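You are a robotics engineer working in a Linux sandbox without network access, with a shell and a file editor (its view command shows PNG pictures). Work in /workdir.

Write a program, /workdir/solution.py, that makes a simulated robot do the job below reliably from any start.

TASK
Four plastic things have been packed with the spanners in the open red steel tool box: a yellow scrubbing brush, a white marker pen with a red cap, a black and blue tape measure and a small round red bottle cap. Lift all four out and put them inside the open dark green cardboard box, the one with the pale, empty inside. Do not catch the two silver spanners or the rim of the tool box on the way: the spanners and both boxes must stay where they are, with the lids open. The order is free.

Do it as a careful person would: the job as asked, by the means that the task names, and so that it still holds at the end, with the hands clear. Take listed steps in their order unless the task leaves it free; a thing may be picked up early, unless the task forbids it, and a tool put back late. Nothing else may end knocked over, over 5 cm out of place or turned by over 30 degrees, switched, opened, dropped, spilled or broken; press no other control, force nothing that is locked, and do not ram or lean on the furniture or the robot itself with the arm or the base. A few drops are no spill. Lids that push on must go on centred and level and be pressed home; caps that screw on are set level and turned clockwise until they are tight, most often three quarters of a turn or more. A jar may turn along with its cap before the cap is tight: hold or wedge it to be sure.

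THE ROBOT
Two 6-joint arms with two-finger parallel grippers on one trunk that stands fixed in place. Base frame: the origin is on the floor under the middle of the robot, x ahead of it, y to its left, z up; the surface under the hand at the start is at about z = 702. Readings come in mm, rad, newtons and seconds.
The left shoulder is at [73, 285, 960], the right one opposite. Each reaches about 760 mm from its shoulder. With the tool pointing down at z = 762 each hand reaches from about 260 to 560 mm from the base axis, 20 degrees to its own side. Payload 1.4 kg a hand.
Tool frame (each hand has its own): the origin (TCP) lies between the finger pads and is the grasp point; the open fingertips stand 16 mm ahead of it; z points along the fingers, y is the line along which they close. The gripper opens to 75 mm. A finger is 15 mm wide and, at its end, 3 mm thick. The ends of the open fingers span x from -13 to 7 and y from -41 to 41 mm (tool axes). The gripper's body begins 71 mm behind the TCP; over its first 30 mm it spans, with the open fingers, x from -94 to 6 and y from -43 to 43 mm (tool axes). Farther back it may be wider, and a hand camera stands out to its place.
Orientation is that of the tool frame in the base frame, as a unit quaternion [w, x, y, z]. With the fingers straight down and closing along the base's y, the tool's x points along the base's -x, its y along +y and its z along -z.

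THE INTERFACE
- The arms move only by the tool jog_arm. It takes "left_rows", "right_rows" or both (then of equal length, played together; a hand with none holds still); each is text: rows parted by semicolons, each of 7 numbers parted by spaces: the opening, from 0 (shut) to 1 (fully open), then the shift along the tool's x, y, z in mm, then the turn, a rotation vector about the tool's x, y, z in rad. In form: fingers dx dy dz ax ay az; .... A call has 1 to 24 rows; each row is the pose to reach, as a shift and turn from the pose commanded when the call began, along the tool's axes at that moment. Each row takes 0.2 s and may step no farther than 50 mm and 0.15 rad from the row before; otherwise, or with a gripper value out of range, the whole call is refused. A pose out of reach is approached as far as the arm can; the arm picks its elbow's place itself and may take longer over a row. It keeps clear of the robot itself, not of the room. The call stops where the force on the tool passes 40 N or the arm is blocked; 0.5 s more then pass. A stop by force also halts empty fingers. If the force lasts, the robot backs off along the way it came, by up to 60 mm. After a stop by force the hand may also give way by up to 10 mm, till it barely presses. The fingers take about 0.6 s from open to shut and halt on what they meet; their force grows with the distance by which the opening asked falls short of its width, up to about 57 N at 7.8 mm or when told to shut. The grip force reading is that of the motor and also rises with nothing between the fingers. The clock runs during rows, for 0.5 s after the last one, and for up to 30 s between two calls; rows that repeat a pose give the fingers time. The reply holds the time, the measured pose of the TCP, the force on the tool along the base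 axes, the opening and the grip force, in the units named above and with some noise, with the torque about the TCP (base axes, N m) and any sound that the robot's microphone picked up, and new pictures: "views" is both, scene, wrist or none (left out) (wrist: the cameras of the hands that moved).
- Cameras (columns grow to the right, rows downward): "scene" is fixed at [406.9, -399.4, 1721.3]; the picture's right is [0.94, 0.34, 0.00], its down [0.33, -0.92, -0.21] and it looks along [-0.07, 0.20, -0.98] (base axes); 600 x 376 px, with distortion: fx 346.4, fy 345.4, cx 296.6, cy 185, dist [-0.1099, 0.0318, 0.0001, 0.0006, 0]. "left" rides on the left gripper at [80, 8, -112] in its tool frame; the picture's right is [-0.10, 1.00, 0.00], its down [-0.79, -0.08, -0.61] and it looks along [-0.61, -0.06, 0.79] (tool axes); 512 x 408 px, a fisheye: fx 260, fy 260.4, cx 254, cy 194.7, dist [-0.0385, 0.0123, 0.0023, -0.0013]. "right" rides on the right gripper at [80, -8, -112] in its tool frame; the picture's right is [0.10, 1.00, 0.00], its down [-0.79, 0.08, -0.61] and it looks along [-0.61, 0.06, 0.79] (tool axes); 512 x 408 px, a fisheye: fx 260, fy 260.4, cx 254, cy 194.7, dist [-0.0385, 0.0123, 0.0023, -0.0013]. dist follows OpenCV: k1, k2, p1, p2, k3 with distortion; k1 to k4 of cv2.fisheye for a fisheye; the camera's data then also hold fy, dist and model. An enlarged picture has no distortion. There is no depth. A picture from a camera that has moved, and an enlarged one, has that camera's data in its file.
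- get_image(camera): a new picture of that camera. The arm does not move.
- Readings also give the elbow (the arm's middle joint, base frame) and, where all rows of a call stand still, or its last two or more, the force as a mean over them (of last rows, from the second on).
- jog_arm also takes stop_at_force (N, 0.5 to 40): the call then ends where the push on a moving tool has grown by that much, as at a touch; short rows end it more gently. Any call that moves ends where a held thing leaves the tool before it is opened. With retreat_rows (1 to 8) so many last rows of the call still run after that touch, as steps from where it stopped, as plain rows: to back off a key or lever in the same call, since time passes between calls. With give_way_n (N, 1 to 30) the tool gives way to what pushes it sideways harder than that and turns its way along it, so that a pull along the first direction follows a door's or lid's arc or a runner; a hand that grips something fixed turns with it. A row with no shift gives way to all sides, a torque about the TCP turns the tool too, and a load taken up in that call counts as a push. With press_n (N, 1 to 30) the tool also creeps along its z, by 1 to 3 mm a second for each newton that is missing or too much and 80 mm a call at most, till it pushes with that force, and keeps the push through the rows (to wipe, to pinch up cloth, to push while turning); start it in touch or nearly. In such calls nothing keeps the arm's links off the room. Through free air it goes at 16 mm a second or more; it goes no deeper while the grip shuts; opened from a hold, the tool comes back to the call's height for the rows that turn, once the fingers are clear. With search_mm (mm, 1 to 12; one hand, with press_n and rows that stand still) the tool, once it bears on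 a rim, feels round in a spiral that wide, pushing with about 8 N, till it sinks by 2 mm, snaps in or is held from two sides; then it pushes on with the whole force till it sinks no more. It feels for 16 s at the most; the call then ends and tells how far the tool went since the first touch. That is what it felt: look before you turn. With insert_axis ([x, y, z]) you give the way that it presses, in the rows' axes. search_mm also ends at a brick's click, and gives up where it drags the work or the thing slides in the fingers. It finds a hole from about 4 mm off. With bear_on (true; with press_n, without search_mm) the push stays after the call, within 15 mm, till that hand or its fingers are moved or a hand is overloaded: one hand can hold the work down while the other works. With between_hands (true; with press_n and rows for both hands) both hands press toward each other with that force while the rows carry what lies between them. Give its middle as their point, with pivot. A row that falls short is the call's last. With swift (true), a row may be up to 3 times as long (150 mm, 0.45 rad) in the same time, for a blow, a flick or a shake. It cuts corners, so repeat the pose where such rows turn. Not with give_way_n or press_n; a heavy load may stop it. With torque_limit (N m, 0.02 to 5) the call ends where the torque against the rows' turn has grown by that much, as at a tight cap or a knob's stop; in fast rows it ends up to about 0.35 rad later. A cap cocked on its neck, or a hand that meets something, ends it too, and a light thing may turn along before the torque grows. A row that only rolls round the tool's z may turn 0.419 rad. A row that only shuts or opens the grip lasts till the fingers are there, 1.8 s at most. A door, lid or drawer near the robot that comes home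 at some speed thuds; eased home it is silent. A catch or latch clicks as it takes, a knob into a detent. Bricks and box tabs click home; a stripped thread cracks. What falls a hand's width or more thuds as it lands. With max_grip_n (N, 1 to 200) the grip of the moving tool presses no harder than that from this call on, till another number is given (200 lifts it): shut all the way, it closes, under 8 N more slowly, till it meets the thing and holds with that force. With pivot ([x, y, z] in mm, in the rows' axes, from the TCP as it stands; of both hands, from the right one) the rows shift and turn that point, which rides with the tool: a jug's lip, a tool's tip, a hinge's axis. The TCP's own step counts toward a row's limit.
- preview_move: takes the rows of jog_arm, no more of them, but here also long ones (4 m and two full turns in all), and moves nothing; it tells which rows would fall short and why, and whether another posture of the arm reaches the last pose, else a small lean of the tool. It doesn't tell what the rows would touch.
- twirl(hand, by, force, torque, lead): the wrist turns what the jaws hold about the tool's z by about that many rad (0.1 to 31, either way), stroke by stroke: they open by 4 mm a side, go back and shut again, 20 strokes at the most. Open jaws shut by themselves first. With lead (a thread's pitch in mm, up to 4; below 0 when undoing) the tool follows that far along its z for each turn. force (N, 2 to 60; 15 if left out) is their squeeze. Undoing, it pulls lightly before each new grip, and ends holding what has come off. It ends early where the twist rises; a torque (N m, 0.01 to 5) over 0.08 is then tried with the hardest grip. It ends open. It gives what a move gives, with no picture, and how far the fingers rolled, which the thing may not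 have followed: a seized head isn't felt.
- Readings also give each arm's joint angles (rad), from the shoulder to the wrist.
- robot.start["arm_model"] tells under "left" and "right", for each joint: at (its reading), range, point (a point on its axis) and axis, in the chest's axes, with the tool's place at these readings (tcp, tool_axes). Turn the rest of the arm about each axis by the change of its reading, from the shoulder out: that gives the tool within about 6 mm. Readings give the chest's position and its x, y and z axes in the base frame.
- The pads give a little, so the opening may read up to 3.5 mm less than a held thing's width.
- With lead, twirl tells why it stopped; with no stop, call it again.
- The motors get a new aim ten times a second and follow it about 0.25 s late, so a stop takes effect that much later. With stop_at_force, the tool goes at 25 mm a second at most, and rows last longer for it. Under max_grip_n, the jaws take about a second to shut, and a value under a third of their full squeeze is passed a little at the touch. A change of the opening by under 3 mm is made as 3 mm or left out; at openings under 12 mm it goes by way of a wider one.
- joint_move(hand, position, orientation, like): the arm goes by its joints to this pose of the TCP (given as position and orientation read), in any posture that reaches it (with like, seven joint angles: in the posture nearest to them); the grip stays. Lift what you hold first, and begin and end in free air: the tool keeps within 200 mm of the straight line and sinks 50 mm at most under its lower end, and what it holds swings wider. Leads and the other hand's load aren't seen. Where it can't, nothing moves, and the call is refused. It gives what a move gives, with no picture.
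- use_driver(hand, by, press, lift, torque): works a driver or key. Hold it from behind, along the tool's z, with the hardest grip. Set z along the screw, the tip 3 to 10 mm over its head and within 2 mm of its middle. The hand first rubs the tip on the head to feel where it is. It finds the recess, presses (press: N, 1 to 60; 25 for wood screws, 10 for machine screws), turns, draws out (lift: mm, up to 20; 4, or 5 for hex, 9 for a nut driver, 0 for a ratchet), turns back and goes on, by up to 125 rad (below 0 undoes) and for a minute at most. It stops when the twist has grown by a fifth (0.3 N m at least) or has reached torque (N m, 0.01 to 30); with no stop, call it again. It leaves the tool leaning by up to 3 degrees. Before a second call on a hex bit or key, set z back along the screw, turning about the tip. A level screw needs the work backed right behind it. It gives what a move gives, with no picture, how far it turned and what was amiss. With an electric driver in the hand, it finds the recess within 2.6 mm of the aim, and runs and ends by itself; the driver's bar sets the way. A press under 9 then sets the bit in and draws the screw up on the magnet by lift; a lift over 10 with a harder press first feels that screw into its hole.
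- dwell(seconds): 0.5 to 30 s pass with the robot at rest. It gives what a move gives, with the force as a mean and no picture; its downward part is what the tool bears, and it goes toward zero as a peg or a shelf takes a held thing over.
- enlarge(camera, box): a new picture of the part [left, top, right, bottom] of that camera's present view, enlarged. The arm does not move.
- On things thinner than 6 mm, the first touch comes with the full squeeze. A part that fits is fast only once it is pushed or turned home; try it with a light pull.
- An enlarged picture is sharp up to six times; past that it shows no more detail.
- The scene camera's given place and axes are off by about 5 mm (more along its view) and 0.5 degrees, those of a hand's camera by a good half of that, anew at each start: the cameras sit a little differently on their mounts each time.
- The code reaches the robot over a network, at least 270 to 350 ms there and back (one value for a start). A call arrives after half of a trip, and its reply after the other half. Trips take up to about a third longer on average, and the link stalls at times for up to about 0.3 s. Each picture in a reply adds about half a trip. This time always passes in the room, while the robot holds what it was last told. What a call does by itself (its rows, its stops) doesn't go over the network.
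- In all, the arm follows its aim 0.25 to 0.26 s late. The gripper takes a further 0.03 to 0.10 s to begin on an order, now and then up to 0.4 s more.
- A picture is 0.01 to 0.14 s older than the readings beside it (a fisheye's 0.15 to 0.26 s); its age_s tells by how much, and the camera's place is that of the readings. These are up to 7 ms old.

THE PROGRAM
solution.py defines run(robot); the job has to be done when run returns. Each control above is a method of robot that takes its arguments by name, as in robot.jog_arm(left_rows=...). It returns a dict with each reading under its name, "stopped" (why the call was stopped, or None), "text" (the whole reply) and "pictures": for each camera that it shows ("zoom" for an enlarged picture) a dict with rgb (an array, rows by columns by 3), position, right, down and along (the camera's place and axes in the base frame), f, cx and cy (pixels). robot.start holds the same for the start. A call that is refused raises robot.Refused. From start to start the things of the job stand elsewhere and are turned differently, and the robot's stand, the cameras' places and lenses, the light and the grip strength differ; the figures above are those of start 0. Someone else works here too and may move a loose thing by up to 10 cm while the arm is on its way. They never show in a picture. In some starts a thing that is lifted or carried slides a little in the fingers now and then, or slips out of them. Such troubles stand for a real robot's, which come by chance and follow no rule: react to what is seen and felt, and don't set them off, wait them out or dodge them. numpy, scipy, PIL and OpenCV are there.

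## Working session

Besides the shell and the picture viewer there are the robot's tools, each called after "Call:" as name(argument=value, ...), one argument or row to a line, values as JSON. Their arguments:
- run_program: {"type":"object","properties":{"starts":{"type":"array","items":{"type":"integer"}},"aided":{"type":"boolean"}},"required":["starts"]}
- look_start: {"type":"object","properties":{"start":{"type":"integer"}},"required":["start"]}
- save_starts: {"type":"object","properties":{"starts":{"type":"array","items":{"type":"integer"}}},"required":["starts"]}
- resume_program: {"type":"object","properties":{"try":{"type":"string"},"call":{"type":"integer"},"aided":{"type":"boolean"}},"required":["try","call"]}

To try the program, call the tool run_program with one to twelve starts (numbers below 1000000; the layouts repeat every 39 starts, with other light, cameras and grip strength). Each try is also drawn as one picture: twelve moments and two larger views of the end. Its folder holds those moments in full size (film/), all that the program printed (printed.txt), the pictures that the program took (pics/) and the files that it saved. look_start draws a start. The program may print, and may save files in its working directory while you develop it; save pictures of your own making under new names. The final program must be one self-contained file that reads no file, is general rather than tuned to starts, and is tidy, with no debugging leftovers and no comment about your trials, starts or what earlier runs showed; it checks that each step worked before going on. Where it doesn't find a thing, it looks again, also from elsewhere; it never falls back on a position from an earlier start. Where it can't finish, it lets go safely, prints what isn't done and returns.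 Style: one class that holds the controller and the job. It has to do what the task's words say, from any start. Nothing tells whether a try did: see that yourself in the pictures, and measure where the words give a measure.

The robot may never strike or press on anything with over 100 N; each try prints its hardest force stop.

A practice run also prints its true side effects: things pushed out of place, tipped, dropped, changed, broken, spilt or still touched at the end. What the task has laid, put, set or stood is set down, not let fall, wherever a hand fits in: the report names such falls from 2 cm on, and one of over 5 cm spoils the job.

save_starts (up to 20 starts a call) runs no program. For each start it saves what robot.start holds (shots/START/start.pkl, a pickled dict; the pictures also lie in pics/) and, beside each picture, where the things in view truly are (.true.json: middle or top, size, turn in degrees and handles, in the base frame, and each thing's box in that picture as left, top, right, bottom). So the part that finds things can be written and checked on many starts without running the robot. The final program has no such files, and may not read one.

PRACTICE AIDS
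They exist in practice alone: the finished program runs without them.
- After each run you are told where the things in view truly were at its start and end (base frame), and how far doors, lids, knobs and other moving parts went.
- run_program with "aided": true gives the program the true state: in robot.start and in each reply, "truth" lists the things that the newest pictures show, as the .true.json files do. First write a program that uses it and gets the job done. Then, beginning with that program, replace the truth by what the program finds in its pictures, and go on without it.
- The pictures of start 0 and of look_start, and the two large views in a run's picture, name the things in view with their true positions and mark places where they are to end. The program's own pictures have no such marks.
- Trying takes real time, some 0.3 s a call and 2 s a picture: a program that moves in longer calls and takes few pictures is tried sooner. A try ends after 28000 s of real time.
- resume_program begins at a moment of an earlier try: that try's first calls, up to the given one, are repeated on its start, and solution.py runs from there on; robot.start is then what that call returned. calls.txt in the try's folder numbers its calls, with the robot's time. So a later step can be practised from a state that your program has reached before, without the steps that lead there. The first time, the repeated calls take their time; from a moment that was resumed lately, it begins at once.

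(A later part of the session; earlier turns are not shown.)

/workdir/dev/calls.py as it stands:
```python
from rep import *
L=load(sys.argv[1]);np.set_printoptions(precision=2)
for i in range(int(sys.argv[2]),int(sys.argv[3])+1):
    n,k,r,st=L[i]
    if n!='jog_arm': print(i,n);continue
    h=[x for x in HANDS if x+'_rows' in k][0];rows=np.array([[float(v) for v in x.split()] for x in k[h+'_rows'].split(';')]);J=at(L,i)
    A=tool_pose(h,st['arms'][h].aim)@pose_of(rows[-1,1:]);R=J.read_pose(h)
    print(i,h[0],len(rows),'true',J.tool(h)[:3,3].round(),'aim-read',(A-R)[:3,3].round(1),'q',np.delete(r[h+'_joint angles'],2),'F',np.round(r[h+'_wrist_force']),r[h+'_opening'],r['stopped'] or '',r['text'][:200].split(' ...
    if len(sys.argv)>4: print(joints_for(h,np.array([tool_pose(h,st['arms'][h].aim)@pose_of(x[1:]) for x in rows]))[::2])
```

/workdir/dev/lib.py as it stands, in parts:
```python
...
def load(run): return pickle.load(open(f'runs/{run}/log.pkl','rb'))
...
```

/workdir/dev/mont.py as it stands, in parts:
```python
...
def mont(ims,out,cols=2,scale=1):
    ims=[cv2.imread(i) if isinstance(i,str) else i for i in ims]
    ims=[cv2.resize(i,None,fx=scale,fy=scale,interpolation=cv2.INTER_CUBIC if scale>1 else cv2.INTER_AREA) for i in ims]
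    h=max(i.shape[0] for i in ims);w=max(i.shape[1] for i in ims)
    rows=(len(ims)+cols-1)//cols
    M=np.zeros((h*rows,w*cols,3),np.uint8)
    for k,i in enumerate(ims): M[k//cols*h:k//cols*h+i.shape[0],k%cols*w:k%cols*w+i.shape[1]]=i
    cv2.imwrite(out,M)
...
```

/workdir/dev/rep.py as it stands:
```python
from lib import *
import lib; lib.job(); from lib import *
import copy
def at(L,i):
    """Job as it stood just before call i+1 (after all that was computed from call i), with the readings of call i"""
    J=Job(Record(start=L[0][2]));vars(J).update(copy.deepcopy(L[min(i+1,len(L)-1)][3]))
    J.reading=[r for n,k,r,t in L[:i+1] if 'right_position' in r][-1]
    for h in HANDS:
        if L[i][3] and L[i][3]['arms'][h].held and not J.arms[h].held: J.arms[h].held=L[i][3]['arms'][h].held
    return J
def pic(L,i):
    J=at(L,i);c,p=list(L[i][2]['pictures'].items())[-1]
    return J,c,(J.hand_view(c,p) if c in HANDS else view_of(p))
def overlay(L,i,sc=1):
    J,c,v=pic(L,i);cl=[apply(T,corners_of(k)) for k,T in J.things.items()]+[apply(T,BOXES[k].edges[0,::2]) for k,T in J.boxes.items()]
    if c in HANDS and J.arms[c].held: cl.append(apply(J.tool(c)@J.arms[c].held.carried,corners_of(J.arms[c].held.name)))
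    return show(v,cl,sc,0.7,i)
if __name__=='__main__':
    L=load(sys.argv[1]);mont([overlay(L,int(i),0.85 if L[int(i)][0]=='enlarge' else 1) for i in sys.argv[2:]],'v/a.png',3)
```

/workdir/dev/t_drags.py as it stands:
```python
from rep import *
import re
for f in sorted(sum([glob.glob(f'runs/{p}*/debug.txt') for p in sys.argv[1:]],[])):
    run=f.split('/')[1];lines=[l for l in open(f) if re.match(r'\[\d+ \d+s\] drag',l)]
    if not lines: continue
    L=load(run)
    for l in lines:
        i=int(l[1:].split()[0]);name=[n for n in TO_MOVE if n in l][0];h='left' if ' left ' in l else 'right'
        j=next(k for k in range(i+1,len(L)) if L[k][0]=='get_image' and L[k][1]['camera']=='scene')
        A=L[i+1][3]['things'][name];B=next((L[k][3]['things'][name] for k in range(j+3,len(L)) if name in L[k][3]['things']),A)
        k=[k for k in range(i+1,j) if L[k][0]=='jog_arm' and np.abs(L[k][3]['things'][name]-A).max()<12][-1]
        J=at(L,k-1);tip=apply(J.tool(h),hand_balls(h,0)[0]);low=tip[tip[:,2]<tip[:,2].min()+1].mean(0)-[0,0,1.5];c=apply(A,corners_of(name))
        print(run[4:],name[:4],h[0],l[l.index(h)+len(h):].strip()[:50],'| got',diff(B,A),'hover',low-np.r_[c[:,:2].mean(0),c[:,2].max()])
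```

Call:
run_program(
  starts=[75,59,94,107,111,64,61,57,49,50,63,110],
)

```text
start 75: the program ran to its end; ended at 635 s after 183 calls; force stops 0; side effects: none; picture: runs/012_start75/film.png
truly, at the start (base frame, mm): scrubbing brush middle [610.0, 100.0, 747.0], turned -90.0 degrees; green brake pad box middle [446.0, -177.0, 737.0], turned 5.0 degrees; marker pen middle [490.0, 97.0, 714.0], turned -90.0 degrees; tape measure middle [380.0, 137.0, 738.0], turned -90.0 degrees; lid middle [380.0, 47.0, 716.0], turned -90.0 degrees; spanner middle [555.0, 134.0, 709.0], turned -90.0 degrees; spanner middle [440.0, 107.0, 708.0], turned -90.0 degrees; green brake pad box lid middle [434.0, -16.0, 840.0], turned to 150.0 degrees (shut 0.0, open 150.0); left tool box latch middle [360.0, -12.0, 764.0], turned to 0.0 degrees (shut 0.0, open 60.0); tool box lid middle [500.0, 283.0, 896.0], turned to 100.0 degrees (shut 0.0, open 100.0); red tool box middle [500.0, 117.0, 740.0], turned 0.0 degrees; right tool box latch middle [640.0, -12.0, 764.0], turned to 0.0 degrees (shut 0.0, open 60.0); fuel bottle cap middle [700.0, -250.0, 886.0], turned -90.0 degrees; fuel bottle middle [700.0, -250.0, 797.0], turned -90.0 degrees
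truly, at the end (base frame, mm): scrubbing brush middle [457.0, -216.0, 747.0], turned 4.0 degrees; green brake pad box middle [446.0, -177.0, 737.0], turned 5.0 degrees; marker pen middle [426.0, -179.0, 714.0], turned 7.0 degrees; tape measure middle [413.0, -149.0, 738.0], turned 6.0 degrees; lid middle [378.0, 48.0, 716.0], turned -90.0 degrees; spanner middle [555.0, 134.0, 709.0], turned -90.0 degrees; spanner middle [440.0, 107.0, 708.0], turned -90.0 degrees
truly, parts that move: green brake pad box lid turns from 0 (shut) to 150 (open) degrees: 150 at the start, 149.9 to 150 on the way, 150 at the end; left tool box latch turns from 0 (shut) to 60 (open) degrees: 0 at the start, 0 to 0 on the way, 0 at the end; tool box lid turns from 0 (shut) to 100 (open) degrees: 100 at the start, 100 to 100 on the way, 100 at the end; right tool box latch turns from 0 (shut) to 60 (open) degrees: 0 at the start, 0 to 0 on the way, 0 at the end
Not in the green box: bottle cap

start 59: the program ran to its end; ended at 414 s after 126 calls; force stops 0; side effects: none; picture: runs/012_start59/film.png
truly, at the start (base frame, mm): scrubbing brush middle [680.0, 153.0, 747.0], turned -90.0 degrees; green brake pad box middle [443.0, -136.0, 737.0], turned 111.0 degrees; marker pen middle [560.0, 150.0, 714.0], turned -90.0 degrees; tape measure middle [450.0, 190.0, 738.0], turned -90.0 degrees; lid middle [450.0, 100.0, 716.0], turned -90.0 degrees; spanner middle [625.0, 187.0, 709.0], turned -90.0 degrees; spanner middle [510.0, 160.0, 708.0], turned -90.0 degrees; green brake pad box lid middle [291.0, -191.0, 840.0], turned to 150.0 degrees (shut 0.0, open 150.0); left tool box latch middle [430.0, 41.0, 764.0], turned to 0.0 degrees (shut 0.0,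 open 60.0); tool box lid middle [570.0, 336.0, 896.0], turned to 100.0 degrees (shut 0.0, open 100.0); red tool box middle [570.0, 170.0, 740.0], turned 0.0 degrees; fuel bottle cap middle [700.0, -150.0, 886.0], turned -90.0 degrees
truly, at the end (base frame, mm): scrubbing brush middle [457.0, -162.0, 747.0], turned 64.0 degrees; green brake pad box middle [443.0, -136.0, 737.0], turned 111.0 degrees; marker pen middle [430.0, -108.0, 714.0], turned -115.0 degrees; tape measure middle [406.0, -97.0, 738.0], turned 65.0 degrees; lid middle [487.0, -204.0, 716.0], turned -81.0 degrees; spanner middle [625.0, 187.0, 709.0], turned -90.0 degrees; spanner middle [510.0, 160.0, 708.0], turned -90.0 degrees; green brake pad box lid middle [291.0, -191.0, 840.0], turned to 150.0 degrees (shut 0.0, open 150.0)
truly, parts that move: green brake pad box lid turns from 0 (shut) to 150 (open) degrees: 150 at the start, 150 to 150 on the way, 150 at the end; left tool box latch turns from 0 (shut) to 60 (open) degrees: 0 at the start, 0 to 0 on the way, 0 at the end; tool box lid turns from 0 (shut) to 100 (open) degrees: 100 at the start, 100 to 100 on the way, 100 at the end; right tool box latch turns from 0 (shut) to 60 (open) degrees: 0 at the start, 0 to 0 on the way, 0 at the end; parts scale tare button slides from 0 (shut) to 2 (open) mm: -0 at the start, -0 to -0 on the way, -0 at the end
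Trouble: the left arm was stopped: stopped in row 5 (left hand): the held thing left the tool; the commanded pose is now the measured one
All four things are in the green box.

start 94: the program ran to its end; ended at 405 s after 100 calls; force stops 0; side effects: none; picture: runs/012_start94/film.png
truly, at the start (base frame, mm): scrubbing brush middle [671.0, 3.0, 747.0], turned -90.0 degrees; green brake pad box middle [401.0, -233.0, 737.0], turned -2.0 degrees; marker pen middle [551.0, 0.0, 714.0], turned -90.0 degrees; tape measure middle [440.0, 40.0, 738.0], turned -90.0 degrees; lid middle [441.0, -50.0, 716.0], turned -90.0 degrees; spanner middle [616.0, 37.0, 709.0], turned -90.0 degrees; spanner middle [501.0, 10.0, 708.0], turned -90.0 degrees; green brake pad box lid middle [409.0, -72.0, 840.0], turned to 150.0 degrees (shut 0.0, open 150.0); tool box lid middle [561.0, 186.0, 896.0], turned to 100.0 degrees (shut 0.0, open 100.0); fuel bottle cap middle [650.0, -300.0, 886.0], turned -90.0 degrees; red tool box middle [561.0, 20.0, 740.0], turned 0.0 degrees; fuel bottle middle [650.0, -300.0, 797.0], turned -90.0 degrees; spark plugs carton middle [615.0, 275.0, 729.0], turned -99.0 degrees; right tool box latch middle [701.0, -109.0, 764.0], turned to 0.0 degrees (shut 0.0, open 60.0)
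truly, at the end (base frame, mm): scrubbing brush middle [390.0, -231.0, 766.0], turned -179.0 degrees; green brake pad box middle [401.0, -233.0, 737.0], turned -2.0 degrees; marker pen middle [379.0, -225.0, 714.0], turned -34.0 degrees; tape measure middle [368.0, -278.0, 738.0], turned -3.0 degrees; lid middle [447.0, -225.0, 716.0], turned -51.0 degrees; spanner middle [616.0, 37.0, 709.0], turned -90.0 degrees; spanner middle [501.0, 10.0, 708.0], turned -90.0 degrees
truly, parts that move: green brake pad box lid turns from 0 (shut) to 150 (open) degrees: 150 at the start, 150 to 150 on the way, 150 at the end; tool box lid turns from 0 (shut) to 100 (open) degrees: 100 at the start, 100 to 100 on the way, 100 at the end; right tool box latch turns from 0 (shut) to 60 (open) degrees: 0 at the start, 0 to 0 on the way, 0 at the end; left tool box latch turns from 0 (shut) to 60 (open) degrees: 0 at the start, 0 to 0 on the way, 0 at the end; parts scale tare button slides from 0 (shut) to 2 (open) mm: -0 at the start, -0 to -0 on the way, -0 at the end
All four things are in the green box.

start 107: the program ran to its end; ended at 264 s after 78 calls; force stops 0; side effects: none; picture: runs/012_start107/film.png
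truly, at the start (base frame, mm): scrubbing brush middle [535.0, 186.0, 747.0], turned -45.0 degrees; green brake pad box middle [585.0, -128.0, 737.0], turned 173.0 degrees; marker pen middle [453.0, 99.0, 714.0], turned -45.0 degrees; tape measure middle [346.0, 49.0, 738.0], turned -45.0 degrees; lid middle [410.0, -14.0, 716.0], turned -45.0 degrees; spanner middle [472.0, 171.0, 709.0], turned -45.0 degrees; spanner middle [410.0, 71.0, 708.0], turned -45.0 degrees; tool box lid middle [328.0, 238.0, 896.0], turned to 100.0 degrees (shut 0.0, open 100.0); left tool box latch middle [438.0, -70.0, 764.0], turned to 0.0 degrees (shut 0.0, open 60.0); red tool box middle [445.0, 120.0, 740.0], turned 45.0 degrees; green brake pad box lid middle [564.0, -288.0, 840.0], turned to 150.0 degrees (shut 0.0, open 150.0); right tool box latch middle [636.0, 128.0, 764.0], turned to 0.0 degrees (shut 0.0, open 60.0); spark plugs carton middle [311.0, 488.0, 729.0], turned -54.0 degrees; fuel bottle cap middle [742.0, 106.0, 886.0], turned -45.0 degrees
truly, at the end (base frame, mm): scrubbing brush middle [596.0, -81.0, 757.0], turned -8.0 degrees; green brake pad box middle [585.0, -128.0, 737.0], turned 173.0 degrees; marker pen middle [564.0, -159.0, 714.0], turned -170.0 degrees; tape measure middle [518.0, -126.0, 738.0], turned -9.0 degrees; lid middle [654.0, -137.0, 716.0], turned -4.0 degrees; spanner middle [472.0, 171.0, 709.0], turned -45.0 degrees; spanner middle [410.0, 71.0, 708.0], turned -45.0 degrees; tool box lid middle [328.0, 238.0, 896.0], turned to 100.0 degrees (shut 0.0, open 100.0); spark plugs carton middle [311.0, 488.0, 729.0], turned -54.0 degrees
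truly, parts that move: tool box lid turns from 0 (shut) to 100 (open) degrees: 100 at the start, 100 to 100 on the way, 100 at the end; left tool box latch turns from 0 (shut) to 60 (open) degrees: 0 at the start, 0 to 0 on the way, 0 at the end; green brake pad box lid turns from 0 (shut) to 150 (open) degrees: 150 at the start, 150 to 150 on the way, 150 at the end; right tool box latch turns from 0 (shut) to 60 (open) degrees: 0 at the start, 0 to 0 on the way, 0 at the end; parts scale tare button slides from 0 (shut) to 2 (open) mm: -0 at the start, -0 to -0 on the way, -0 at the end
All four things are in the green box.

start 111: the program ran to its end; ended at 489 s after 124 calls; force stops 0; side effects: none; picture: runs/012_start111/film.png
truly, at the start (base frame, mm): scrubbing brush middle [660.0, 137.0, 747.0], turned -90.0 degrees; green brake pad box middle [464.0, -118.0, 737.0], turned -10.0 degrees; marker pen middle [540.0, 134.0, 714.0], turned -90.0 degrees; tape measure middle [430.0, 174.0, 738.0], turned -90.0 degrees; lid middle [430.0, 84.0, 716.0], turned -90.0 degrees; spanner middle [605.0, 171.0, 709.0], turned -90.0 degrees; spanner middle [490.0, 144.0, 708.0], turned -90.0 degrees; green brake pad box lid middle [495.0, 40.0, 840.0], turned to 150.0 degrees (shut 0.0, open 150.0); tool box lid middle [550.0, 320.0, 896.0], turned to 100.0 degrees (shut 0.0, open 100.0); red tool box middle [550.0, 154.0, 740.0], turned 0.0 degrees; right tool box latch middle [690.0, 25.0, 764.0], turned to 0.0 degrees (shut 0.0, open 60.0)
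truly, at the end (base frame, mm): scrubbing brush middle [435.0, -151.0, 747.0], turned -15.0 degrees; green brake pad box middle [464.0, -118.0, 737.0], turned -10.0 degrees; marker pen middle [450.0, -114.0, 714.0], turned -12.0 degrees; tape measure middle [530.0, -103.0, 738.0], turned 169.0 degrees; lid middle [444.0, -68.0, 716.0], turned -17.0 degrees; spanner middle [605.0, 171.0, 709.0], turned -90.0 degrees; spanner middle [490.0, 144.0, 708.0], turned -90.0 degrees
truly, parts that move: green brake pad box lid turns from 0 (shut) to 150 (open) degrees: 150 at the start, 150 to 150 on the way, 150 at the end; tool box lid turns from 0 (shut) to 100 (open) degrees: 100 at the start, 100 to 100 on the way, 100 at the end; right tool box latch turns from 0 (shut) to 60 (open) degrees: 0 at the start, 0 to 0 on the way, 0 at the end; left tool box latch turns from 0 (shut) to 60 (open) degrees: 0 at the start, 0 to 0 on the way, 0 at the end; parts scale tare button slides from 0 (shut) to 2 (open) mm: -0 at the start, -0 to -0 on the way, -0 at the end
All four things are in the green box.

start 64: the program ran to its end; ended at 461 s after 136 calls; force stops 0; side effects: none; picture: runs/012_start64/film.png
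truly, at the start (base frame, mm): scrubbing brush middle [719.0, 53.0, 747.0], turned -90.0 degrees; green brake pad box middle [543.0, -314.0, 737.0], turned 13.0 degrees; marker pen middle [599.0, 50.0, 714.0], turned -90.0 degrees; tape measure middle [488.0, 90.0, 738.0], turned -90.0 degrees; lid middle [489.0, 0.0, 716.0], turned -90.0 degrees; spanner middle [664.0, 87.0, 709.0], turned -90.0 degrees; spanner middle [549.0, 60.0, 708.0], turned -90.0 degrees; green brake pad box lid middle [507.0, -157.0, 840.0], turned to 150.0 degrees (shut 0.0, open 150.0); left tool box latch middle [469.0, -59.0, 764.0], turned to 0.0 degrees (shut 0.0, open 60.0); tool box lid middle [609.0, 236.0, 896.0], turned to 100.0 degrees (shut 0.0, open 100.0); fuel bottle cap middle [700.0, -250.0, 886.0], turned -90.0 degrees; red tool box middle [609.0, 70.0, 740.0], turned 0.0 degrees; fuel bottle middle [700.0, -250.0, 797.0], turned -90.0 degrees
truly, at the end (base frame, mm): scrubbing brush middle [507.0, 77.0, 731.0], turned -63.0 degrees; green brake pad box middle [543.0, -314.0, 737.0], turned 13.0 degrees; marker pen middle [573.0, -350.0, 714.0], turned 176.0 degrees; tape measure middle [622.0, -308.0, 738.0], turned -102.0 degrees; lid middle [475.0, -356.0, 716.0], turned -137.0 degrees; spanner middle [664.0, 87.0, 709.0], turned -90.0 degrees; spanner middle [560.0, 63.0, 708.0], turned -96.0 degrees
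truly, parts that move: green brake pad box lid turns from 0 (shut) to 150 (open) degrees: 150 at the start, 150 to 150 on the way, 150 at the end; left tool box latch turns from 0 (shut) to 60 (open) degrees: 0 at the start, 0 to 0 on the way, 0 at the end; tool box lid turns from 0 (shut) to 100 (open) degrees: 100 at the start, 100 to 100 on the way, 100 at the end; right tool box latch turns from 0 (shut) to 60 (open) degrees: 0 at the start, 0 to 0 on the way, 0 at the end; parts scale tare button slides from 0 (shut) to 2 (open) mm: -0 at the start, -0 to -0 on the way, -0 at the end
Trouble: the right arm was stopped: stopped in row 7 (right hand): the held thing left the tool; the commanded pose is now the measured one
Trouble: the right arm is 33 mm off its path
Not in the green box: brush

start 61: the program ran to its end; ended at 415 s after 116 calls; force stops 0; side effects: none; picture: runs/012_start61/film.png
truly, at the start (base frame, mm): scrubbing brush middle [497.0, -47.0, 747.0], turned -90.0 degrees; green brake pad box middle [334.0, -345.0, 737.0], turned -63.0 degrees; marker pen middle [377.0, -50.0, 714.0], turned -90.0 degrees; tape measure middle [267.0, -10.0, 738.0], turned -90.0 degrees; lid middle [267.0, -100.0, 716.0], turned -90.0 degrees; spanner middle [442.0, -13.0, 709.0], turned -90.0 degrees; spanner middle [327.0, -40.0, 708.0], turned -90.0 degrees; green brake pad box lid middle [478.0, -273.0, 840.0], turned to 150.0 degrees (shut 0.0, open 150.0); left tool box latch middle [247.0, -159.0, 764.0], turned to 0.0 degrees (shut 0.0, open 60.0); tool box lid middle [387.0, 136.0, 896.0], turned to 100.0 degrees (shut 0.0, open 100.0); right tool box latch middle [527.0, -159.0, 764.0], turned to 0.0 degrees (shut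 0.0, open 60.0); red tool box middle [387.0, -30.0, 740.0], turned 0.0 degrees; fuel bottle cap middle [650.0, -350.0, 886.0], turned -90.0 degrees; crimper anvil middle [569.0, 644.0, 819.0], slid to -0.0 (shut 0.0, open 11.0); fuel bottle middle [650.0, -350.0, 797.0], turned -90.0 degrees; rubber mallet middle [444.0, 603.0, 732.0], turned -126.0 degrees
truly, at the end (base frame, mm): scrubbing brush middle [319.0, -322.0, 767.0], turned 162.0 degrees; green brake pad box middle [334.0, -344.0, 737.0], turned -63.0 degrees; marker pen middle [337.0, -296.0, 713.0], turned 132.0 degrees; tape measure middle [343.0, -413.0, 721.0], turned 164.0 degrees; lid middle [284.0, -337.0, 716.0], turned -145.0 degrees; spanner middle [442.0, -13.0, 709.0], turned -90.0 degrees; spanner middle [327.0, -40.0, 708.0], turned -90.0 degrees
truly, parts that move: green brake pad box lid turns from 0 (shut) to 150 (open) degrees: 150 at the start, 150 to 150 on the way, 150 at the end; left tool box latch turns from 0 (shut) to 60 (open) degrees: 0 at the start, 0 to 0 on the way, 0 at the end; tool box lid turns from 0 (shut) to 100 (open) degrees: 100 at the start, 100 to 100 on the way, 100 at the end; right tool box latch turns from 0 (shut) to 60 (open) degrees: 0 at the start, 0 to 0 on the way, 0 at the end; crimper anvil slides from 0 (shut) to 11 (open) mm: -0 at the start, -0 to -0 on the way, -0 at the end; crimper jaws turns from 0 (shut) to 6 (open) degrees: -0 at the start, -0 to -0 on the way, -0 at the end
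Trouble: the right arm was stopped: stopped in row 5 (right hand): the held thing left the tool; the commanded pose is now the measured one
Trouble: the right arm was stopped: stopped in row 6 (right hand): the held thing left the tool; the commanded pose is now the measured one
Trouble: the right arm was stopped: stopped in row 6 (right hand): the held thing left the tool; the commanded pose is now the measured one
Trouble: the right arm was stopped: stopped in row 11 (right hand): the held thing left the tool; the commanded pose is now the measured one
All four things are in the green box.

start 57: the program ran to its end; ended at 360 s after 96 calls; force stops 0; side effects: none; picture: runs/012_start57/film.png
truly, at the start (base frame, mm): scrubbing brush middle [620.0, 3.0, 747.0], turned -90.0 degrees; green brake pad box middle [369.0, -225.0, 737.0], turned 1.0 degrees; marker pen middle [500.0, 0.0, 714.0], turned -90.0 degrees; tape measure middle [389.0, 40.0, 738.0], turned -90.0 degrees; lid middle [390.0, -50.0, 716.0], turned -90.0 degrees; spanner middle [565.0, 37.0, 709.0], turned -90.0 degrees; spanner middle [450.0, 10.0, 708.0], turned -90.0 degrees; green brake pad box lid middle [368.0, -64.0, 840.0], turned to 150.0 degrees (shut 0.0, open 150.0); left tool box latch middle [370.0, -109.0, 764.0], turned to 0.0 degrees (shut 0.0, open 60.0); tool box lid middle [510.0, 186.0, 896.0], turned to 100.0 degrees (shut 0.0, open 100.0); fuel bottle cap middle [650.0, -300.0, 886.0], turned -90.0 degrees; red tool box middle [510.0, 20.0, 740.0], turned 0.0 degrees; rubber mallet middle [444.0, 653.0, 732.0], turned -126.0 degrees; crimper jaws middle [533.0, 689.0, 728.0], turned to -0.0 degrees (shut 0.0, open 6.0); right tool box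 latch middle [650.0, -109.0, 764.0], turned to 0.0 degrees (shut 0.0, open 60.0); fuel bottle middle [650.0, -300.0, 797.0], turned -90.0 degrees
truly, at the end (base frame, mm): scrubbing brush middle [360.0, -193.0, 747.0], turned 0.0 degrees; green brake pad box middle [369.0, -222.0, 737.0], turned 1.0 degrees; marker pen middle [356.0, -242.0, 714.0], turned -180.0 degrees; tape measure middle [341.0, -277.0, 738.0], turned 0.0 degrees; lid middle [452.0, -221.0, 716.0], turned 139.0 degrees; spanner middle [565.0, 37.0, 709.0], turned -90.0 degrees; spanner middle [450.0, 10.0, 708.0], turned -90.0 degrees
truly, parts that move: green brake pad box lid turns from 0 (shut) to 150 (open) degrees: 150 at the start, 150 to 150 on the way, 150 at the end; left tool box latch turns from 0 (shut) to 60 (open) degrees: 0 at the start, 0 to 0 on the way, 0 at the end; tool box lid turns from 0 (shut) to 100 (open) degrees: 100 at the start, 100 to 100 on the way, 100 at the end; crimper jaws turns from 0 (shut) to 6 (open) degrees: -0 at the start, -0 to -0 on the way, -0 at the end; right tool box latch turns from 0 (shut) to 60 (open) degrees: 0 at the start, 0 to 0 on the way, 0 at the end; parts scale tare button slides from 0 (shut) to 2 (open) mm: -0 at the start, -0 to -0 on the way, -0 at the end
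All four things are in the green box.

start 49: the program ran to its end; ended at 256 s after 70 calls; force stops 0; side effects: none; picture: runs/012_start49/film.png
truly, at the start (base frame, mm): scrubbing brush middle [510.0, -38.0, 747.0], turned -90.0 degrees; green brake pad box middle [383.0, -359.0, 737.0], turned -121.0 degrees; marker pen middle [390.0, -41.0, 714.0], turned -90.0 degrees; tape measure middle [279.0, -1.0, 738.0], turned -90.0 degrees; lid middle [280.0, -91.0, 716.0], turned -90.0 degrees; spanner middle [455.0, -4.0, 709.0], turned -90.0 degrees; spanner middle [340.0, -31.0, 708.0], turned -90.0 degrees; tool box lid middle [400.0, 145.0, 896.0], turned to 100.0 degrees (shut 0.0, open 100.0); left tool box latch middle [260.0, -150.0, 764.0], turned to 0.0 degrees (shut 0.0, open 60.0); red tool box middle [400.0, -21.0, 740.0], turned 0.0 degrees; green brake pad box lid middle [521.0, -442.0, 840.0], turned to 150.0 degrees (shut 0.0, open 150.0); fuel bottle cap middle [600.0, -300.0, 886.0], turned -90.0 degrees; right tool box latch middle [540.0, -150.0, 764.0], turned to 0.0 degrees (shut 0.0, open 60.0); fuel bottle middle [600.0, -300.0, 797.0], turned -90.0 degrees; funnel middle [620.0, -440.0, 752.0], turned -90.0 degrees
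truly, at the end (base frame, mm): scrubbing brush middle [420.0, -359.0, 747.0], turned -121.0 degrees; green brake pad box middle [383.0, -359.0, 737.0], turned -121.0 degrees; marker pen middle [385.0, -330.0, 714.0], turned -122.0 degrees; tape measure middle [335.0, -404.0, 738.0], turned 133.0 degrees; lid middle [360.0, -302.0, 716.0], turned 150.0 degrees; spanner middle [455.0, -4.0, 709.0], turned -90.0 degrees; spanner middle [340.0, -31.0, 708.0], turned -90.0 degrees
truly, parts that move: tool box lid turns from 0 (shut) to 100 (open) degrees: 100 at the start, 100 to 100 on the way, 100 at the end; left tool box latch turns from 0 (shut) to 60 (open) degrees: 0 at the start, 0 to 0 on the way, 0 at the end; green brake pad box lid turns from 0 (shut) to 150 (open) degrees: 150 at the start, 150 to 150 on the way, 150 at the end; right tool box latch turns from 0 (shut) to 60 (open) degrees: 0 at the start, 0 to 0 on the way, 0 at the end; parts scale tare button slides from 0 (shut) to 2 (open) mm: -0 at the start, -0 to -0 on the way, -0 at the end
All four things are in the green box.

start 50: the program ran to its end; ended at 54 s after 14 calls; force stops 0; side effects: none; picture: runs/012_start50/film.png
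truly, at the start (base frame, mm): scrubbing brush middle [608.0, -40.0, 747.0], turned -91.0 degrees; green brake pad box middle [521.0, -347.0, 737.0], turned -21.0 degrees; marker pen middle [488.0, -42.0, 714.0], turned -91.0 degrees; tape measure middle [378.0, 0.0, 738.0], turned -91.0 degrees; lid middle [377.0, -89.0, 716.0], turned -91.0 degrees; spanner middle [553.0, -6.0, 709.0], turned -91.0 degrees; spanner middle [438.0, -31.0, 708.0], turned -91.0 degrees; left tool box latch middle [355.0, -148.0, 764.0], turned to 0.0 degrees (shut 0.0, open 60.0); green brake pad box lid middle [580.0, -197.0, 840.0], turned to 150.0 degrees (shut 0.0, open 150.0); tool box lid middle [502.0, 144.0, 896.0], turned to 100.0 degrees (shut 0.0, open 100.0); red tool box middle [498.0, -22.0, 740.0], turned -1.0 degrees; fuel bottle cap middle [700.0, -300.0, 886.0], turned -90.0 degrees; right tool box latch middle [635.0, -154.0, 764.0], turned to 0.0 degrees (shut 0.0, open 60.0); fuel bottle middle [700.0, -300.0, 797.0], turned -90.0 degrees
truly, at the end (base frame, mm): scrubbing brush middle [608.0, -40.0, 747.0], turned -91.0 degrees; green brake pad box middle [521.0, -347.0, 737.0], turned -21.0 degrees; marker pen middle [488.0, -42.0, 714.0], turned -91.0 degrees; tape measure middle [378.0, 0.0, 738.0], turned -91.0 degrees; lid middle [377.0, -89.0, 716.0], turned -91.0 degrees; spanner middle [553.0, -6.0, 709.0], turned -91.0 degrees; spanner middle [438.0, -31.0, 708.0], turned -91.0 degrees
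truly, parts that move: left tool box latch turns from 0 (shut) to 60 (open) degrees: 0 at the start, 0 to 0 on the way, 0 at the end; green brake pad box lid turns from 0 (shut) to 150 (open) degrees: 150 at the start, 150 to 150 on the way, 150 at the end; tool box lid turns from 0 (shut) to 100 (open) degrees: 100 at the start, 100 to 100 on the way, 100 at the end; right tool box latch turns from 0 (shut) to 60 (open) degrees: 0 at the start, 0 to 0 on the way, 0 at the end
Trouble: the card box is not to be seen
Trouble: the card box is not to be seen
Trouble: the card box is not to be seen
Trouble: the card box is not to be seen
Not in the green box: marker pen, tape measure, bottle cap, brush

start 63: the program ran to its end; ended at 247 s after 73 calls; force stops 0; side effects: none; picture: runs/012_start63/film.png
truly, at the start (base frame, mm): scrubbing brush middle [659.0, 3.0, 747.0], turned -90.0 degrees; green brake pad box middle [472.0, -316.0, 737.0], turned 173.0 degrees; marker pen middle [539.0, 0.0, 714.0], turned -90.0 degrees; tape measure middle [428.0, 40.0, 738.0], turned -90.0 degrees; lid middle [429.0, -50.0, 716.0], turned -90.0 degrees; spanner middle [604.0, 37.0, 709.0], turned -90.0 degrees; spanner middle [489.0, 10.0, 708.0], turned -90.0 degrees; left tool box latch middle [409.0, -109.0, 764.0], turned to 0.0 degrees (shut 0.0, open 60.0); tool box lid middle [549.0, 186.0, 896.0], turned to 100.0 degrees (shut 0.0, open 100.0); green brake pad box lid middle [452.0, -476.0, 840.0], turned to 150.0 degrees (shut 0.0, open 150.0); fuel bottle cap middle [650.0, -300.0, 886.0], turned -90.0 degrees; red tool box middle [549.0, 20.0, 740.0], turned 0.0 degrees; fuel bottle middle [650.0, -300.0, 797.0], turned -90.0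 degrees; right tool box latch middle [689.0, -109.0, 764.0], turned to 0.0 degrees (shut 0.0, open 60.0); spark plugs carton middle [615.0, 275.0, 729.0], turned -99.0 degrees
truly, at the end (base frame, mm): scrubbing brush middle [465.0, -350.0, 747.0], turned 172.0 degrees; green brake pad box middle [472.0, -316.0, 737.0], turned 173.0 degrees; marker pen middle [456.0, -309.0, 714.0], turned 173.0 degrees; tape measure middle [414.0, -275.0, 738.0], turned 173.0 degrees; lid middle [509.0, -286.0, 716.0], turned 81.0 degrees; spanner middle [604.0, 37.0, 709.0], turned -90.0 degrees; spanner middle [489.0, 10.0, 708.0], turned -90.0 degrees; green brake pad box lid middle [452.0, -476.0, 840.0], turned to 150.0 degrees (shut 0.0, open 150.0)
truly, parts that move: left tool box latch turns from 0 (shut) to 60 (open) degrees: 0 at the start, 0 to 0 on the way, 0 at the end; tool box lid turns from 0 (shut) to 100 (open) degrees: 100 at the start, 100 to 100 on the way, 100 at the end; green brake pad box lid turns from 0 (shut) to 150 (open) degrees: 150 at the start, 150 to 150 on the way, 150 at the end; right tool box latch turns from 0 (shut) to 60 (open) degrees: 0 at the start, 0 to 0 on the way, 0 at the end; parts scale tare button slides from 0 (shut) to 2 (open) mm: -0 at the start, -0 to -0 on the way, -0 at the end
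All four things are in the green box.

start 110: the program ran to its end; ended at 345 s after 92 calls; force stops 0; side effects: none; picture: runs/012_start110/film.png
truly, at the start (base frame, mm): scrubbing brush middle [621.0, 103.0, 747.0], turned -90.0 degrees; green brake pad box middle [475.0, -165.0, 737.0], turned 55.0 degrees; marker pen middle [501.0, 100.0, 714.0], turned -90.0 degrees; tape measure middle [390.0, 140.0, 738.0], turned -90.0 degrees; lid middle [391.0, 50.0, 716.0], turned -90.0 degrees; spanner middle [566.0, 137.0, 709.0], turned -90.0 degrees; spanner middle [451.0, 110.0, 708.0], turned -90.0 degrees; green brake pad box lid middle [344.0, -71.0, 840.0], turned to 150.0 degrees (shut 0.0, open 150.0); left tool box latch middle [370.0, -9.0, 764.0], turned to 0.0 degrees (shut 0.0, open 60.0); tool box lid middle [511.0, 286.0, 896.0], turned to 100.0 degrees (shut 0.0, open 100.0); red tool box middle [511.0, 120.0, 740.0], turned 0.0 degrees; right tool box latch middle [650.0, -9.0, 764.0], turned to 0.0 degrees (shut 0.0, open 60.0)
truly, at the end (base frame, mm): scrubbing brush middle [455.0, -139.0, 747.0], turned -125.0 degrees; green brake pad box middle [475.0, -165.0, 737.0], turned 55.0 degrees; marker pen middle [485.0, -193.0, 713.0], turned -155.0 degrees; tape measure middle [477.0, -226.0, 738.0], turned -157.0 degrees; lid middle [518.0, -137.0, 716.0], turned 18.0 degrees; spanner middle [566.0, 137.0, 709.0], turned -90.0 degrees; spanner middle [451.0, 110.0, 708.0], turned -90.0 degrees
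truly, parts that move: green brake pad box lid turns from 0 (shut) to 150 (open) degrees: 150 at the start, 150 to 150 on the way, 150 at the end; left tool box latch turns from 0 (shut) to 60 (open) degrees: 0 at the start, 0 to 0 on the way, 0 at the end; tool box lid turns from 0 (shut) to 100 (open) degrees: 100 at the start, 100 to 100 on the way, 100 at the end; right tool box latch turns from 0 (shut) to 60 (open) degrees: 0 at the start, 0 to 0 on the way, 0 at the end; parts scale tare button slides from 0 (shut) to 2 (open) mm: -0 at the start, -0 to -0 on the way, -0 at the end
All four things are in the green box.
```

```bash
cd /workdir; python dev/odd.py 012; python dev/t_drags.py 012; head -12 runs/012_start50/debug.txt; python dev/rep.py 012_start50 3 4 5 2>&1 | tail -1
```

```text
107 5:MmarkR6/12 26:MtapeR2/7 42:MbottR8/18 59:MbrusR10/22 66:grip brush [ 0 -4  1] 71:put brush [ 6  4 18] real 658 cpu 99
110 9:MmarkR10/13 29:MtapeR15/27 45:DbottL2/5 56:MbottR5/13 73:MbrusL2/10 real 807 cpu 123
111 8:MmarkL13/18 25:DtapeL1/14 36:MtapeR10/24 60:DbottL3/16 72:MbottL2/2 87:MbottR7/18 104:MbrusL15/30 real 1064 cpu 200
49 5:MmarkR3/8 23:MtapeR1/7 38:MbottR4/10 53:MbrusR1/9 real 675 cpu 102
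50 5:!card box is not to be seen 8:!card box is not to be seen 11:!card box is not to be seen 14:!card box is not to be seen 14:!Not in the green box: marker pen, tape measure, bottle cap,  real 234 cpu 42
57 5:MmarkR10/11 26:MtapeR14/20 45:DbottL4/7 51:regfail 60:MbottR9/21 79:MbrusR5/10 real 891 cpu 135
59 5:MmarkL4/10 25:MtapeL2/11 32:!left  row 5 (left hand): the held thing left the tool; the c 36:MtapeL1/10 clash 54:MbottR9/19 72:MbottR14/27 88:MbrusL4/8 107:MbrusR3/16 real 969 cpu 153
61 5:MmarkR3/7 17:put marker [ 6 -1  1] 23:MtapeR1/5 29:!right  row 5 (right hand): the held thing left the tool; the 33:MtapeR1/5 40:!right  row 6 (right hand): the held thing left the tool; the 44:MtapeR1/5 50:!right  row 6 (right hand): the held thing left the tool; the 54:MtapeR1/5 64:put tape [8 0 7] 70:MbottR4/9 87:MtapeR5/11 93:!right  row 11 (right hand): the held thing left the tool; th clash 97:MbrusR2/9 105:grip brush [0 2 4] real 1000 cpu 177
63 5:MmarkR4/6 22:MtapeR1/12 38:MbottR5/11 55:MbrusR5/14 62:grip brush [2 5 3] real 653 cpu 93
64 5:MmarkR15/20 23:MtapeR5/10 30:grip tape [3 3 4] 31:!right  row 7 (right hand): the held thing left the tool; the 36:MtapeR3/8 55:MbottR8/15 72:MbrusL15/20 81:grip brush [ 2 -4  3] 92:MbrusR2/17 105:!right arm is 33 mm off its path 111:put brush [13  7  5] 136:!Not in the green box: brush real 1116 cpu 187
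75 5:MmarkL17/23 25:MtapeR14/19 32:regfail 45:DbottL1/5 57:DbottL1/5 69:DbottL1/5 81:DbottL2/5 93:MbrusL5/15 clash 110:MbrusR2/10 128:DbottL3/14 141:DbottL3/14 156:DbottL3/14 169:DbottL3/14 183:!Not in the green box: bottle cap real 1212 cpu 206
94 5:MmarkR12/16 8:MmarkR15/28 clash 9:MmarkR19/28 clash 10:MmarkL23/53 33:MtapeR14/17 52:DbottL4/7 66:MbottR4/9 84:MbrusL14/20 real 987 cpu 166
start110 bott l 2.44 4.9 [11.3 64. ] [27.8 14. ] | got [14.1 54.8 -5.5] hover [13.5 48.5  1.8]
start111 tape l 1.45 13.71 [ 6.9 39.4] [9.5 0. ] | got [ 7.5 31.5 -0.7] hover [ 5.5 18.   0.5]
start111 bott l 2.79 15.62 [-15.6  88.6] [43.2 21.7] | got [-14.3  72.9  22.3] hover [-13.1  78.2  -0.8]
start57 bott l 4.38 7.23 [-15.6  88.6] [45.9 23. ] | got [-20.8  78.7 -10.6] hover [-9.5 74.8  1.8]
start75 bott l 1.44 4.98 [-6.9 39.4] [28.3 21.2] | got [ -0.9   0.1 179.4] hover [ -8.2  40.9 -12.8]
start75 bott l 1.41 5.04 [-6.9 39.4] [28.3 21.3] | got [  0.6  -0.5 178.2] hover [ -7.5  39.  -12.2]
start75 bott l 1.44 5.12 [-6.9 39.4] [28.3 21.2] | got [-0.5  1.3 -2.9] hover [ -8.5  39.6 -13.5]
start75 bott l 1.93 5.37 [-11.3  64. ] [28.2  7.1] | got [-1.  -0.6  6.8] hover [-12.7  64.4 -12. ]
start75 bott l 2.62 13.7 [15.6 88.6] [28.3  0. ] | got [0.1 0.3 1. ] hover [ 13.1  90.1 -13.1]
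start75 bott l 2.62 13.7 [15.6 88.6] [28.2  0. ] | got [-0.2 -0.2  5.4] hover [ 13.4  88.5 -11.8]
start75 bott l 2.63 13.6 [15.6 88.6] [28.2  0. ] | got [  -0.6    0.4 -178.5] hover [ 14.5  88.9 -12.8]
start75 bott l 2.61 13.83 [15.6 88.6] [28.  0.] | got [0. 0. 0.] hover [ 13.3  88.3 -12. ]
start94 bott l 4.02 7.12 [15.6 88.6] [44.8 11.3] | got [ 8.  78.3  2.3] hover [20.7 77.3  1. ]
[4 11s] map card 1 [199.4 415.9] -2.49 0.34
[5 11s] map card 2 [199.4 416. ] -2.5 0.33
[5 11s] PRINT Trouble: the card box is not to be seen
[5 11s] 
[7 11s] map card 1 [199.2 415.3] -2.65 0.32
[8 11s] map card 2 [199.4 416. ] -2.5 0.33
[8 11s] PRINT Trouble: the card box is not to be seen
[8 11s] 
[10 11s] map card 1 [199.4 415.9] -2.46 0.33
[11 11s] map card 2 [199.3 378.1] -2.88 0.35
[11 11s] PRINT Trouble: the card box is not to be seen
[11 11s] 
```

View /workdir/v/a.png

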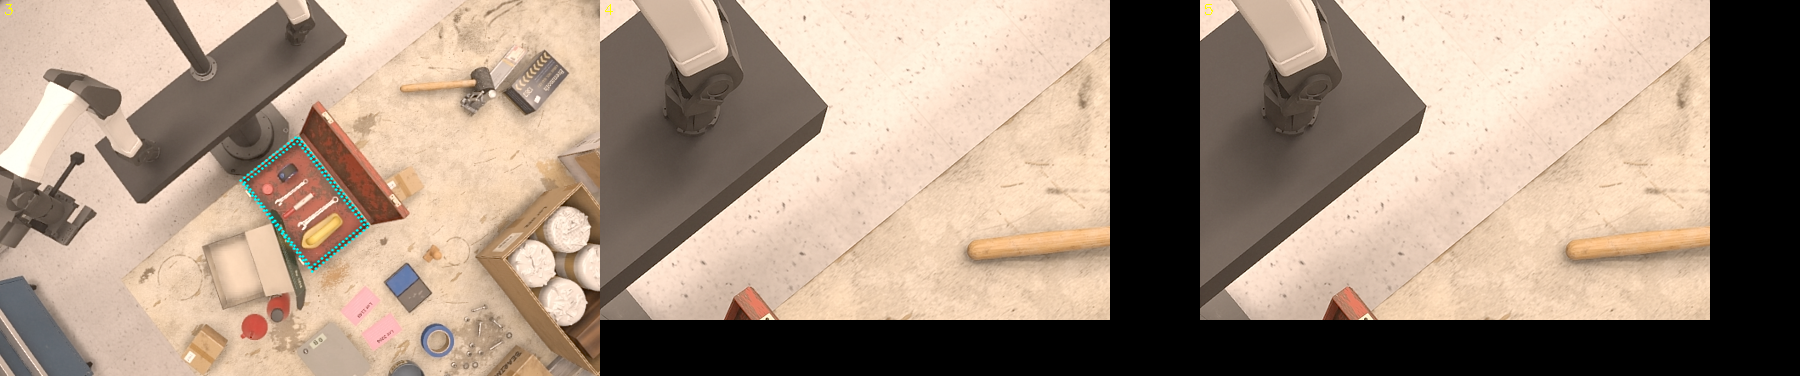

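```bash
cd /workdir; grep "bottle cap" runs/012_start75/debug.txt | cut -c1-120 | sed -n '1,22p'; grep -v recheck runs/012_start64/debug.txt | grep -v ' map ' | cut -c1-150 | tail -32; python dev/calls.py 012_start64 92 114 | cut -c1-150; python - <<'E'
import sys;sys.path.insert(0,'dev')
from rep import *
L=load('012_start75');M=load('012_start64')
ims=[overlay(L,45,0.85)]+[overlay(L,i) for i in range(46,52) if L[i][0]=='jog_arm' and L[i][2].get('pictures')][:2]
ims+=[overlay(M,i,0.85 if M[i][0]=='enlarge' else 1) for i in range(92,119) if M[i][2].get('pictures') and M[i][0]!='get_image'][:6]
mont(ims,'v/a.png',3)
E
```

```text
[5 14s] found bottle cap steel [388.5  46.8 716. ] -9.67 1.0
[9 74s] recheck bottle cap 1.01 0.85 0.88 [-0.3  1.1]
[10 78s] recheck bottle cap 1.0 0.61 0.65 [-0.9  2.9]
[11 82s] recheck bottle cap 1.0 0.03 0.13 [-1.5  6.3]
[25 118s] recheck bottle cap 0.81 0.44 0.45 [ 0.1 -0.1]
[25 118s] found bottle cap steel [388.5  46.5 716. ] -11.43 1.0
[31 154s] recheck bottle cap 0.79 0.73 0.84 [-1.7  2.5]
[45 188s] recheck bottle cap 0.81 0.26 0.26 [0. 0.]
[45 188s] found bottle cap steel [390.4  52.3 725. ] -171.8 0.0
[45 188s] drag bottle cap left 1.44 4.98 [-6.9 39.4] [28.3 21.2]
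[47 206s] recheck bottle cap 1.0 0.78 0.83 [-2.3 -2.6]
[48 209s] recheck bottle cap 1.0 0.76 0.79 [-1.  -4.6]
[57 227s] found bottle cap steel [389.4  52.3 725. ] 7.65 0.0
[57 227s] drag bottle cap left 1.41 5.04 [-6.9 39.4] [28.3 21.3]
[59 241s] recheck bottle cap 1.01 0.79 0.83 [-0.6 -2.3]
[60 244s] recheck bottle cap 1.0 0.77 0.79 [-1.  -3.6]
[69 263s] found bottle cap steel [390.   51.9 725. ] -174.16 0.0
[69 263s] drag bottle cap left 1.44 5.12 [-6.9 39.4] [28.3 21.2]
[71 278s] recheck bottle cap 1.0 0.77 0.83 [-2.3 -1.8]
[72 280s] recheck bottle cap 1.0 0.77 0.82 [-1.8 -2.9]
[81 298s] found bottle cap steel [389.5  53.1 725. ] -177.07 0.0
[81 298s] drag bottle cap left 1.93 5.37 [-11.3  64. ] [28.2  7.1]
[62 251s] grip bottle cap 40.2 [-2.1 -1.4 -1.6]
[63 256s] box [ 2.8 -3.2 -2.7] 0.94
[64 259s] box [-1.7 -0.5 -0.1] 0.98
[66 263s] put bottle cap [1.2 2.3 5.5] [-4.0, 1.5, 5.4] 39.0
[72 272s] move brush left 14.51 20.28 width 26 to [497.7  87.7 705. ]
[73 272s] fingers [-1.4 -1.2 -2.1] 0.91
[75 288s] register 486 [-3.4  6.6 -0.7]
[77 302s] register 352 [-1.9  0.3 -1.8]
[78 305s] register 287 [-0.2  0.7  0.1]
[81 311s] grip brush 22.5 [ 2.1 -4.5  3.1]
[82 315s] register 328 [ 1.1 -0.1 -1. ]
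[83 318s] register 304 [ 0.7 -0.6  1.2]
[85 322s] put brush [ 1.1  1.3 -1.8] [-3.9, 2.1, 2.8] 22.5
[92 336s] found brush steel [493.5  82.9 705. ] -59.56 1.0
[92 336s] move brush right 2.35 16.54 width 26 to [ 516.1 -279.6  705. ]
[95 357s] register 461 [ 3.4 -3.4 -2.2]
[96 360s] register 438 [ 0.5 -1.3 -0.5]
[99 366s] grip brush 25.8 [ 0.  -1.3  1.1]
[100 372s] box [ 0.2 -3.3 -2.8] 0.97
[101 375s] box [1.3 2.5 1.4] 0.92
[102 379s] box [ 1.2 -3.3 -0.8] 0.89
[105 385s] PRINT Trouble: the right arm is 33 mm off its path
[105 385s] 
[107 406s] register 440 [ 2.9 -2.6 -2.9]
[108 409s] register 395 [ 0.7 -1.2  0. ]
[111 415s] put brush [12.6  6.6  5.3] [-4.8, -6.3, 2.1] 17.7
[118 428s] found brush steel [558.  109.1 748.1] -60.94 -0.37
[118 428s] found bottle cap card [ 476.4 -354.7  716. ] 23.22 1.0
[121 428s] found tape measure card [ 606.2 -302.2  720. ] -99.15 0.0
[127 428s] found brush steel [558.1 109.  748.1] -60.88 -0.37
[136 428s] PRINT Not in the green box: brush
[136 428s] end real 1116 cpu 187
92 enlarge
93 r 1 true [ 137. -497. 1070.] aim-read [-1.4  1.9  0.7] q [-1.28 -0.37  1.77  1.27  1.55 -0.1 ] F [ 2. -1.  1.] 48.9  
94 r 13 true [ 514. -262.  998.] aim-read [ 4.1  0.1 -1.5] q [0.02 0.27 1.52 0.76 1.64 1.  ] F [-8. -1. -3.] 48.9  
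95 r 12 true [512.  44. 859.] aim-read [-0.8 -0.1 -7.5] q [0.65 0.79 1.27 0.58 1.75 1.62] F [-4. -4.  1.] 48.9  
96 r 5 true [487.  72. 817.] aim-read [-2.   0.1 -7.3] q [0.72 0.9  1.22 0.61 1.78 1.69] F [-2. -4.  1.] 48.9  
97 r 5 true [493.  82. 787.] aim-read [ -3.1  -2.1 -10.6] q [0.75 0.98 1.2  0.54 1.83 1.75] F [-1. -2.  2.] 48.9  
98 r 3 true [492.  80. 782.] aim-read [-2.5 -1.4 -8.8] q [0.75 0.98 1.21 0.53 1.84 1.75] F [1. 1. 1.] 48.9  
99 r 1 true [493.  81. 782.] aim-read [-3.8 -2.4 -9.5] q [0.75 0.98 1.21 0.52 1.84 1.76] F [-1. -2.  1.] 25.8  
100 r 24 true [ 521. -289.  933.] aim-read [ 2.  -0.8 -1. ] q [-0.12  0.65  1.19  1.01  1.1  -0.36] F [-2.  0. -1.] 25.8  
101 r 5 true [ 524. -303.  863.] aim-read [-2.9  5.4 -0.4] q [-0.16  0.83  1.18  0.96  1.03 -0.36] F [-4.  1. -0.] 25.8  
102 r 9 true [ 516. -278.  827.] aim-read [  1.   -4.9 -13.4] q [-0.13  0.87  1.27  0.85  1.01 -0.3 ] F [-3.  1.  3.] 22.8  
103 r 5 true [ 519. -274.  819.] aim-read [  2.7  -9.  -25.5] q [-0.11  0.9   1.24  0.86  1.05 -0.27] F [-9.  2.  7.] 22.5  
104 r 5 true [ 519. -273.  817.] aim-read [  2.2 -13.9 -35.6] q [-0.1   0.9   1.24  0.85  1.06 -0.27] F [-5. -0. 10.] 22.5  
105 r 7 true [ 518. -268.  810.] aim-read [ -0.7 -18.  -43.1] q [-0.07  0.92  1.22  0.87  1.1  -0.31] F [-1.  1. 12.] 22.8  
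106 r 15 true [ 531. -220.  993.] aim-read [ 4.  -0.1 16.7] q [0.04 0.46 1.28 0.82 1.22 0.03] F [ 8. -0. -0.] 22.8  
107 r 14 true [527.  65. 862.] aim-read [ 0.2  2.5 -4.8] q [0.71 0.87 1.13 0.61 1.93 1.66] F [-1. -2.  0.] 21.9  
108 r 5 true [500.  83. 816.] aim-read [-0.1  2.2 -3.5] q [0.74 0.93 1.19 0.56 1.84 1.77] F [-3. -3.  1.] 21.9  
109 r 4 true [496.  87. 807.] aim-read [ -3.9   0.9 -12.3] q [0.75 0.95 1.19 0.55 1.82 1.77] F [1. 2. 3.] 21.9  
110 r 4 true [496.  87. 806.] aim-read [ -8.3  -1.9 -20.2] q [0.75 0.95 1.19 0.55 1.82 1.77] F [-3. -4.  4.] 21.9  
111 r 5 true [505.  88. 788.] aim-read [-15.6  -6.9 -21.2] q [0.74 0.99 1.19 0.48 1.84 1.76] F [-5. -6.  2.] 17.7  
112 r 3 true [506.  87. 789.] aim-read [-1.1  0.8 -1.2] q [0.74 0.99 1.19 0.48 1.85 1.76] F [-6. -6. -0.] 17.7  
113 r 1 true [507.  87. 789.] aim-read [-1.4  0.7 -1.6] q [0.74 0.99 1.19 0.48 1.85 1.76] F [-4. -4.  0.] 37.5  
114 r 15 true [ 506. -249.  996.] aim-read [-3.5 -1.   0.8] q [0.12 0.32 1.42 0.93 1.78 1.1 ] F [8. 1. 3.] 37.5  
```

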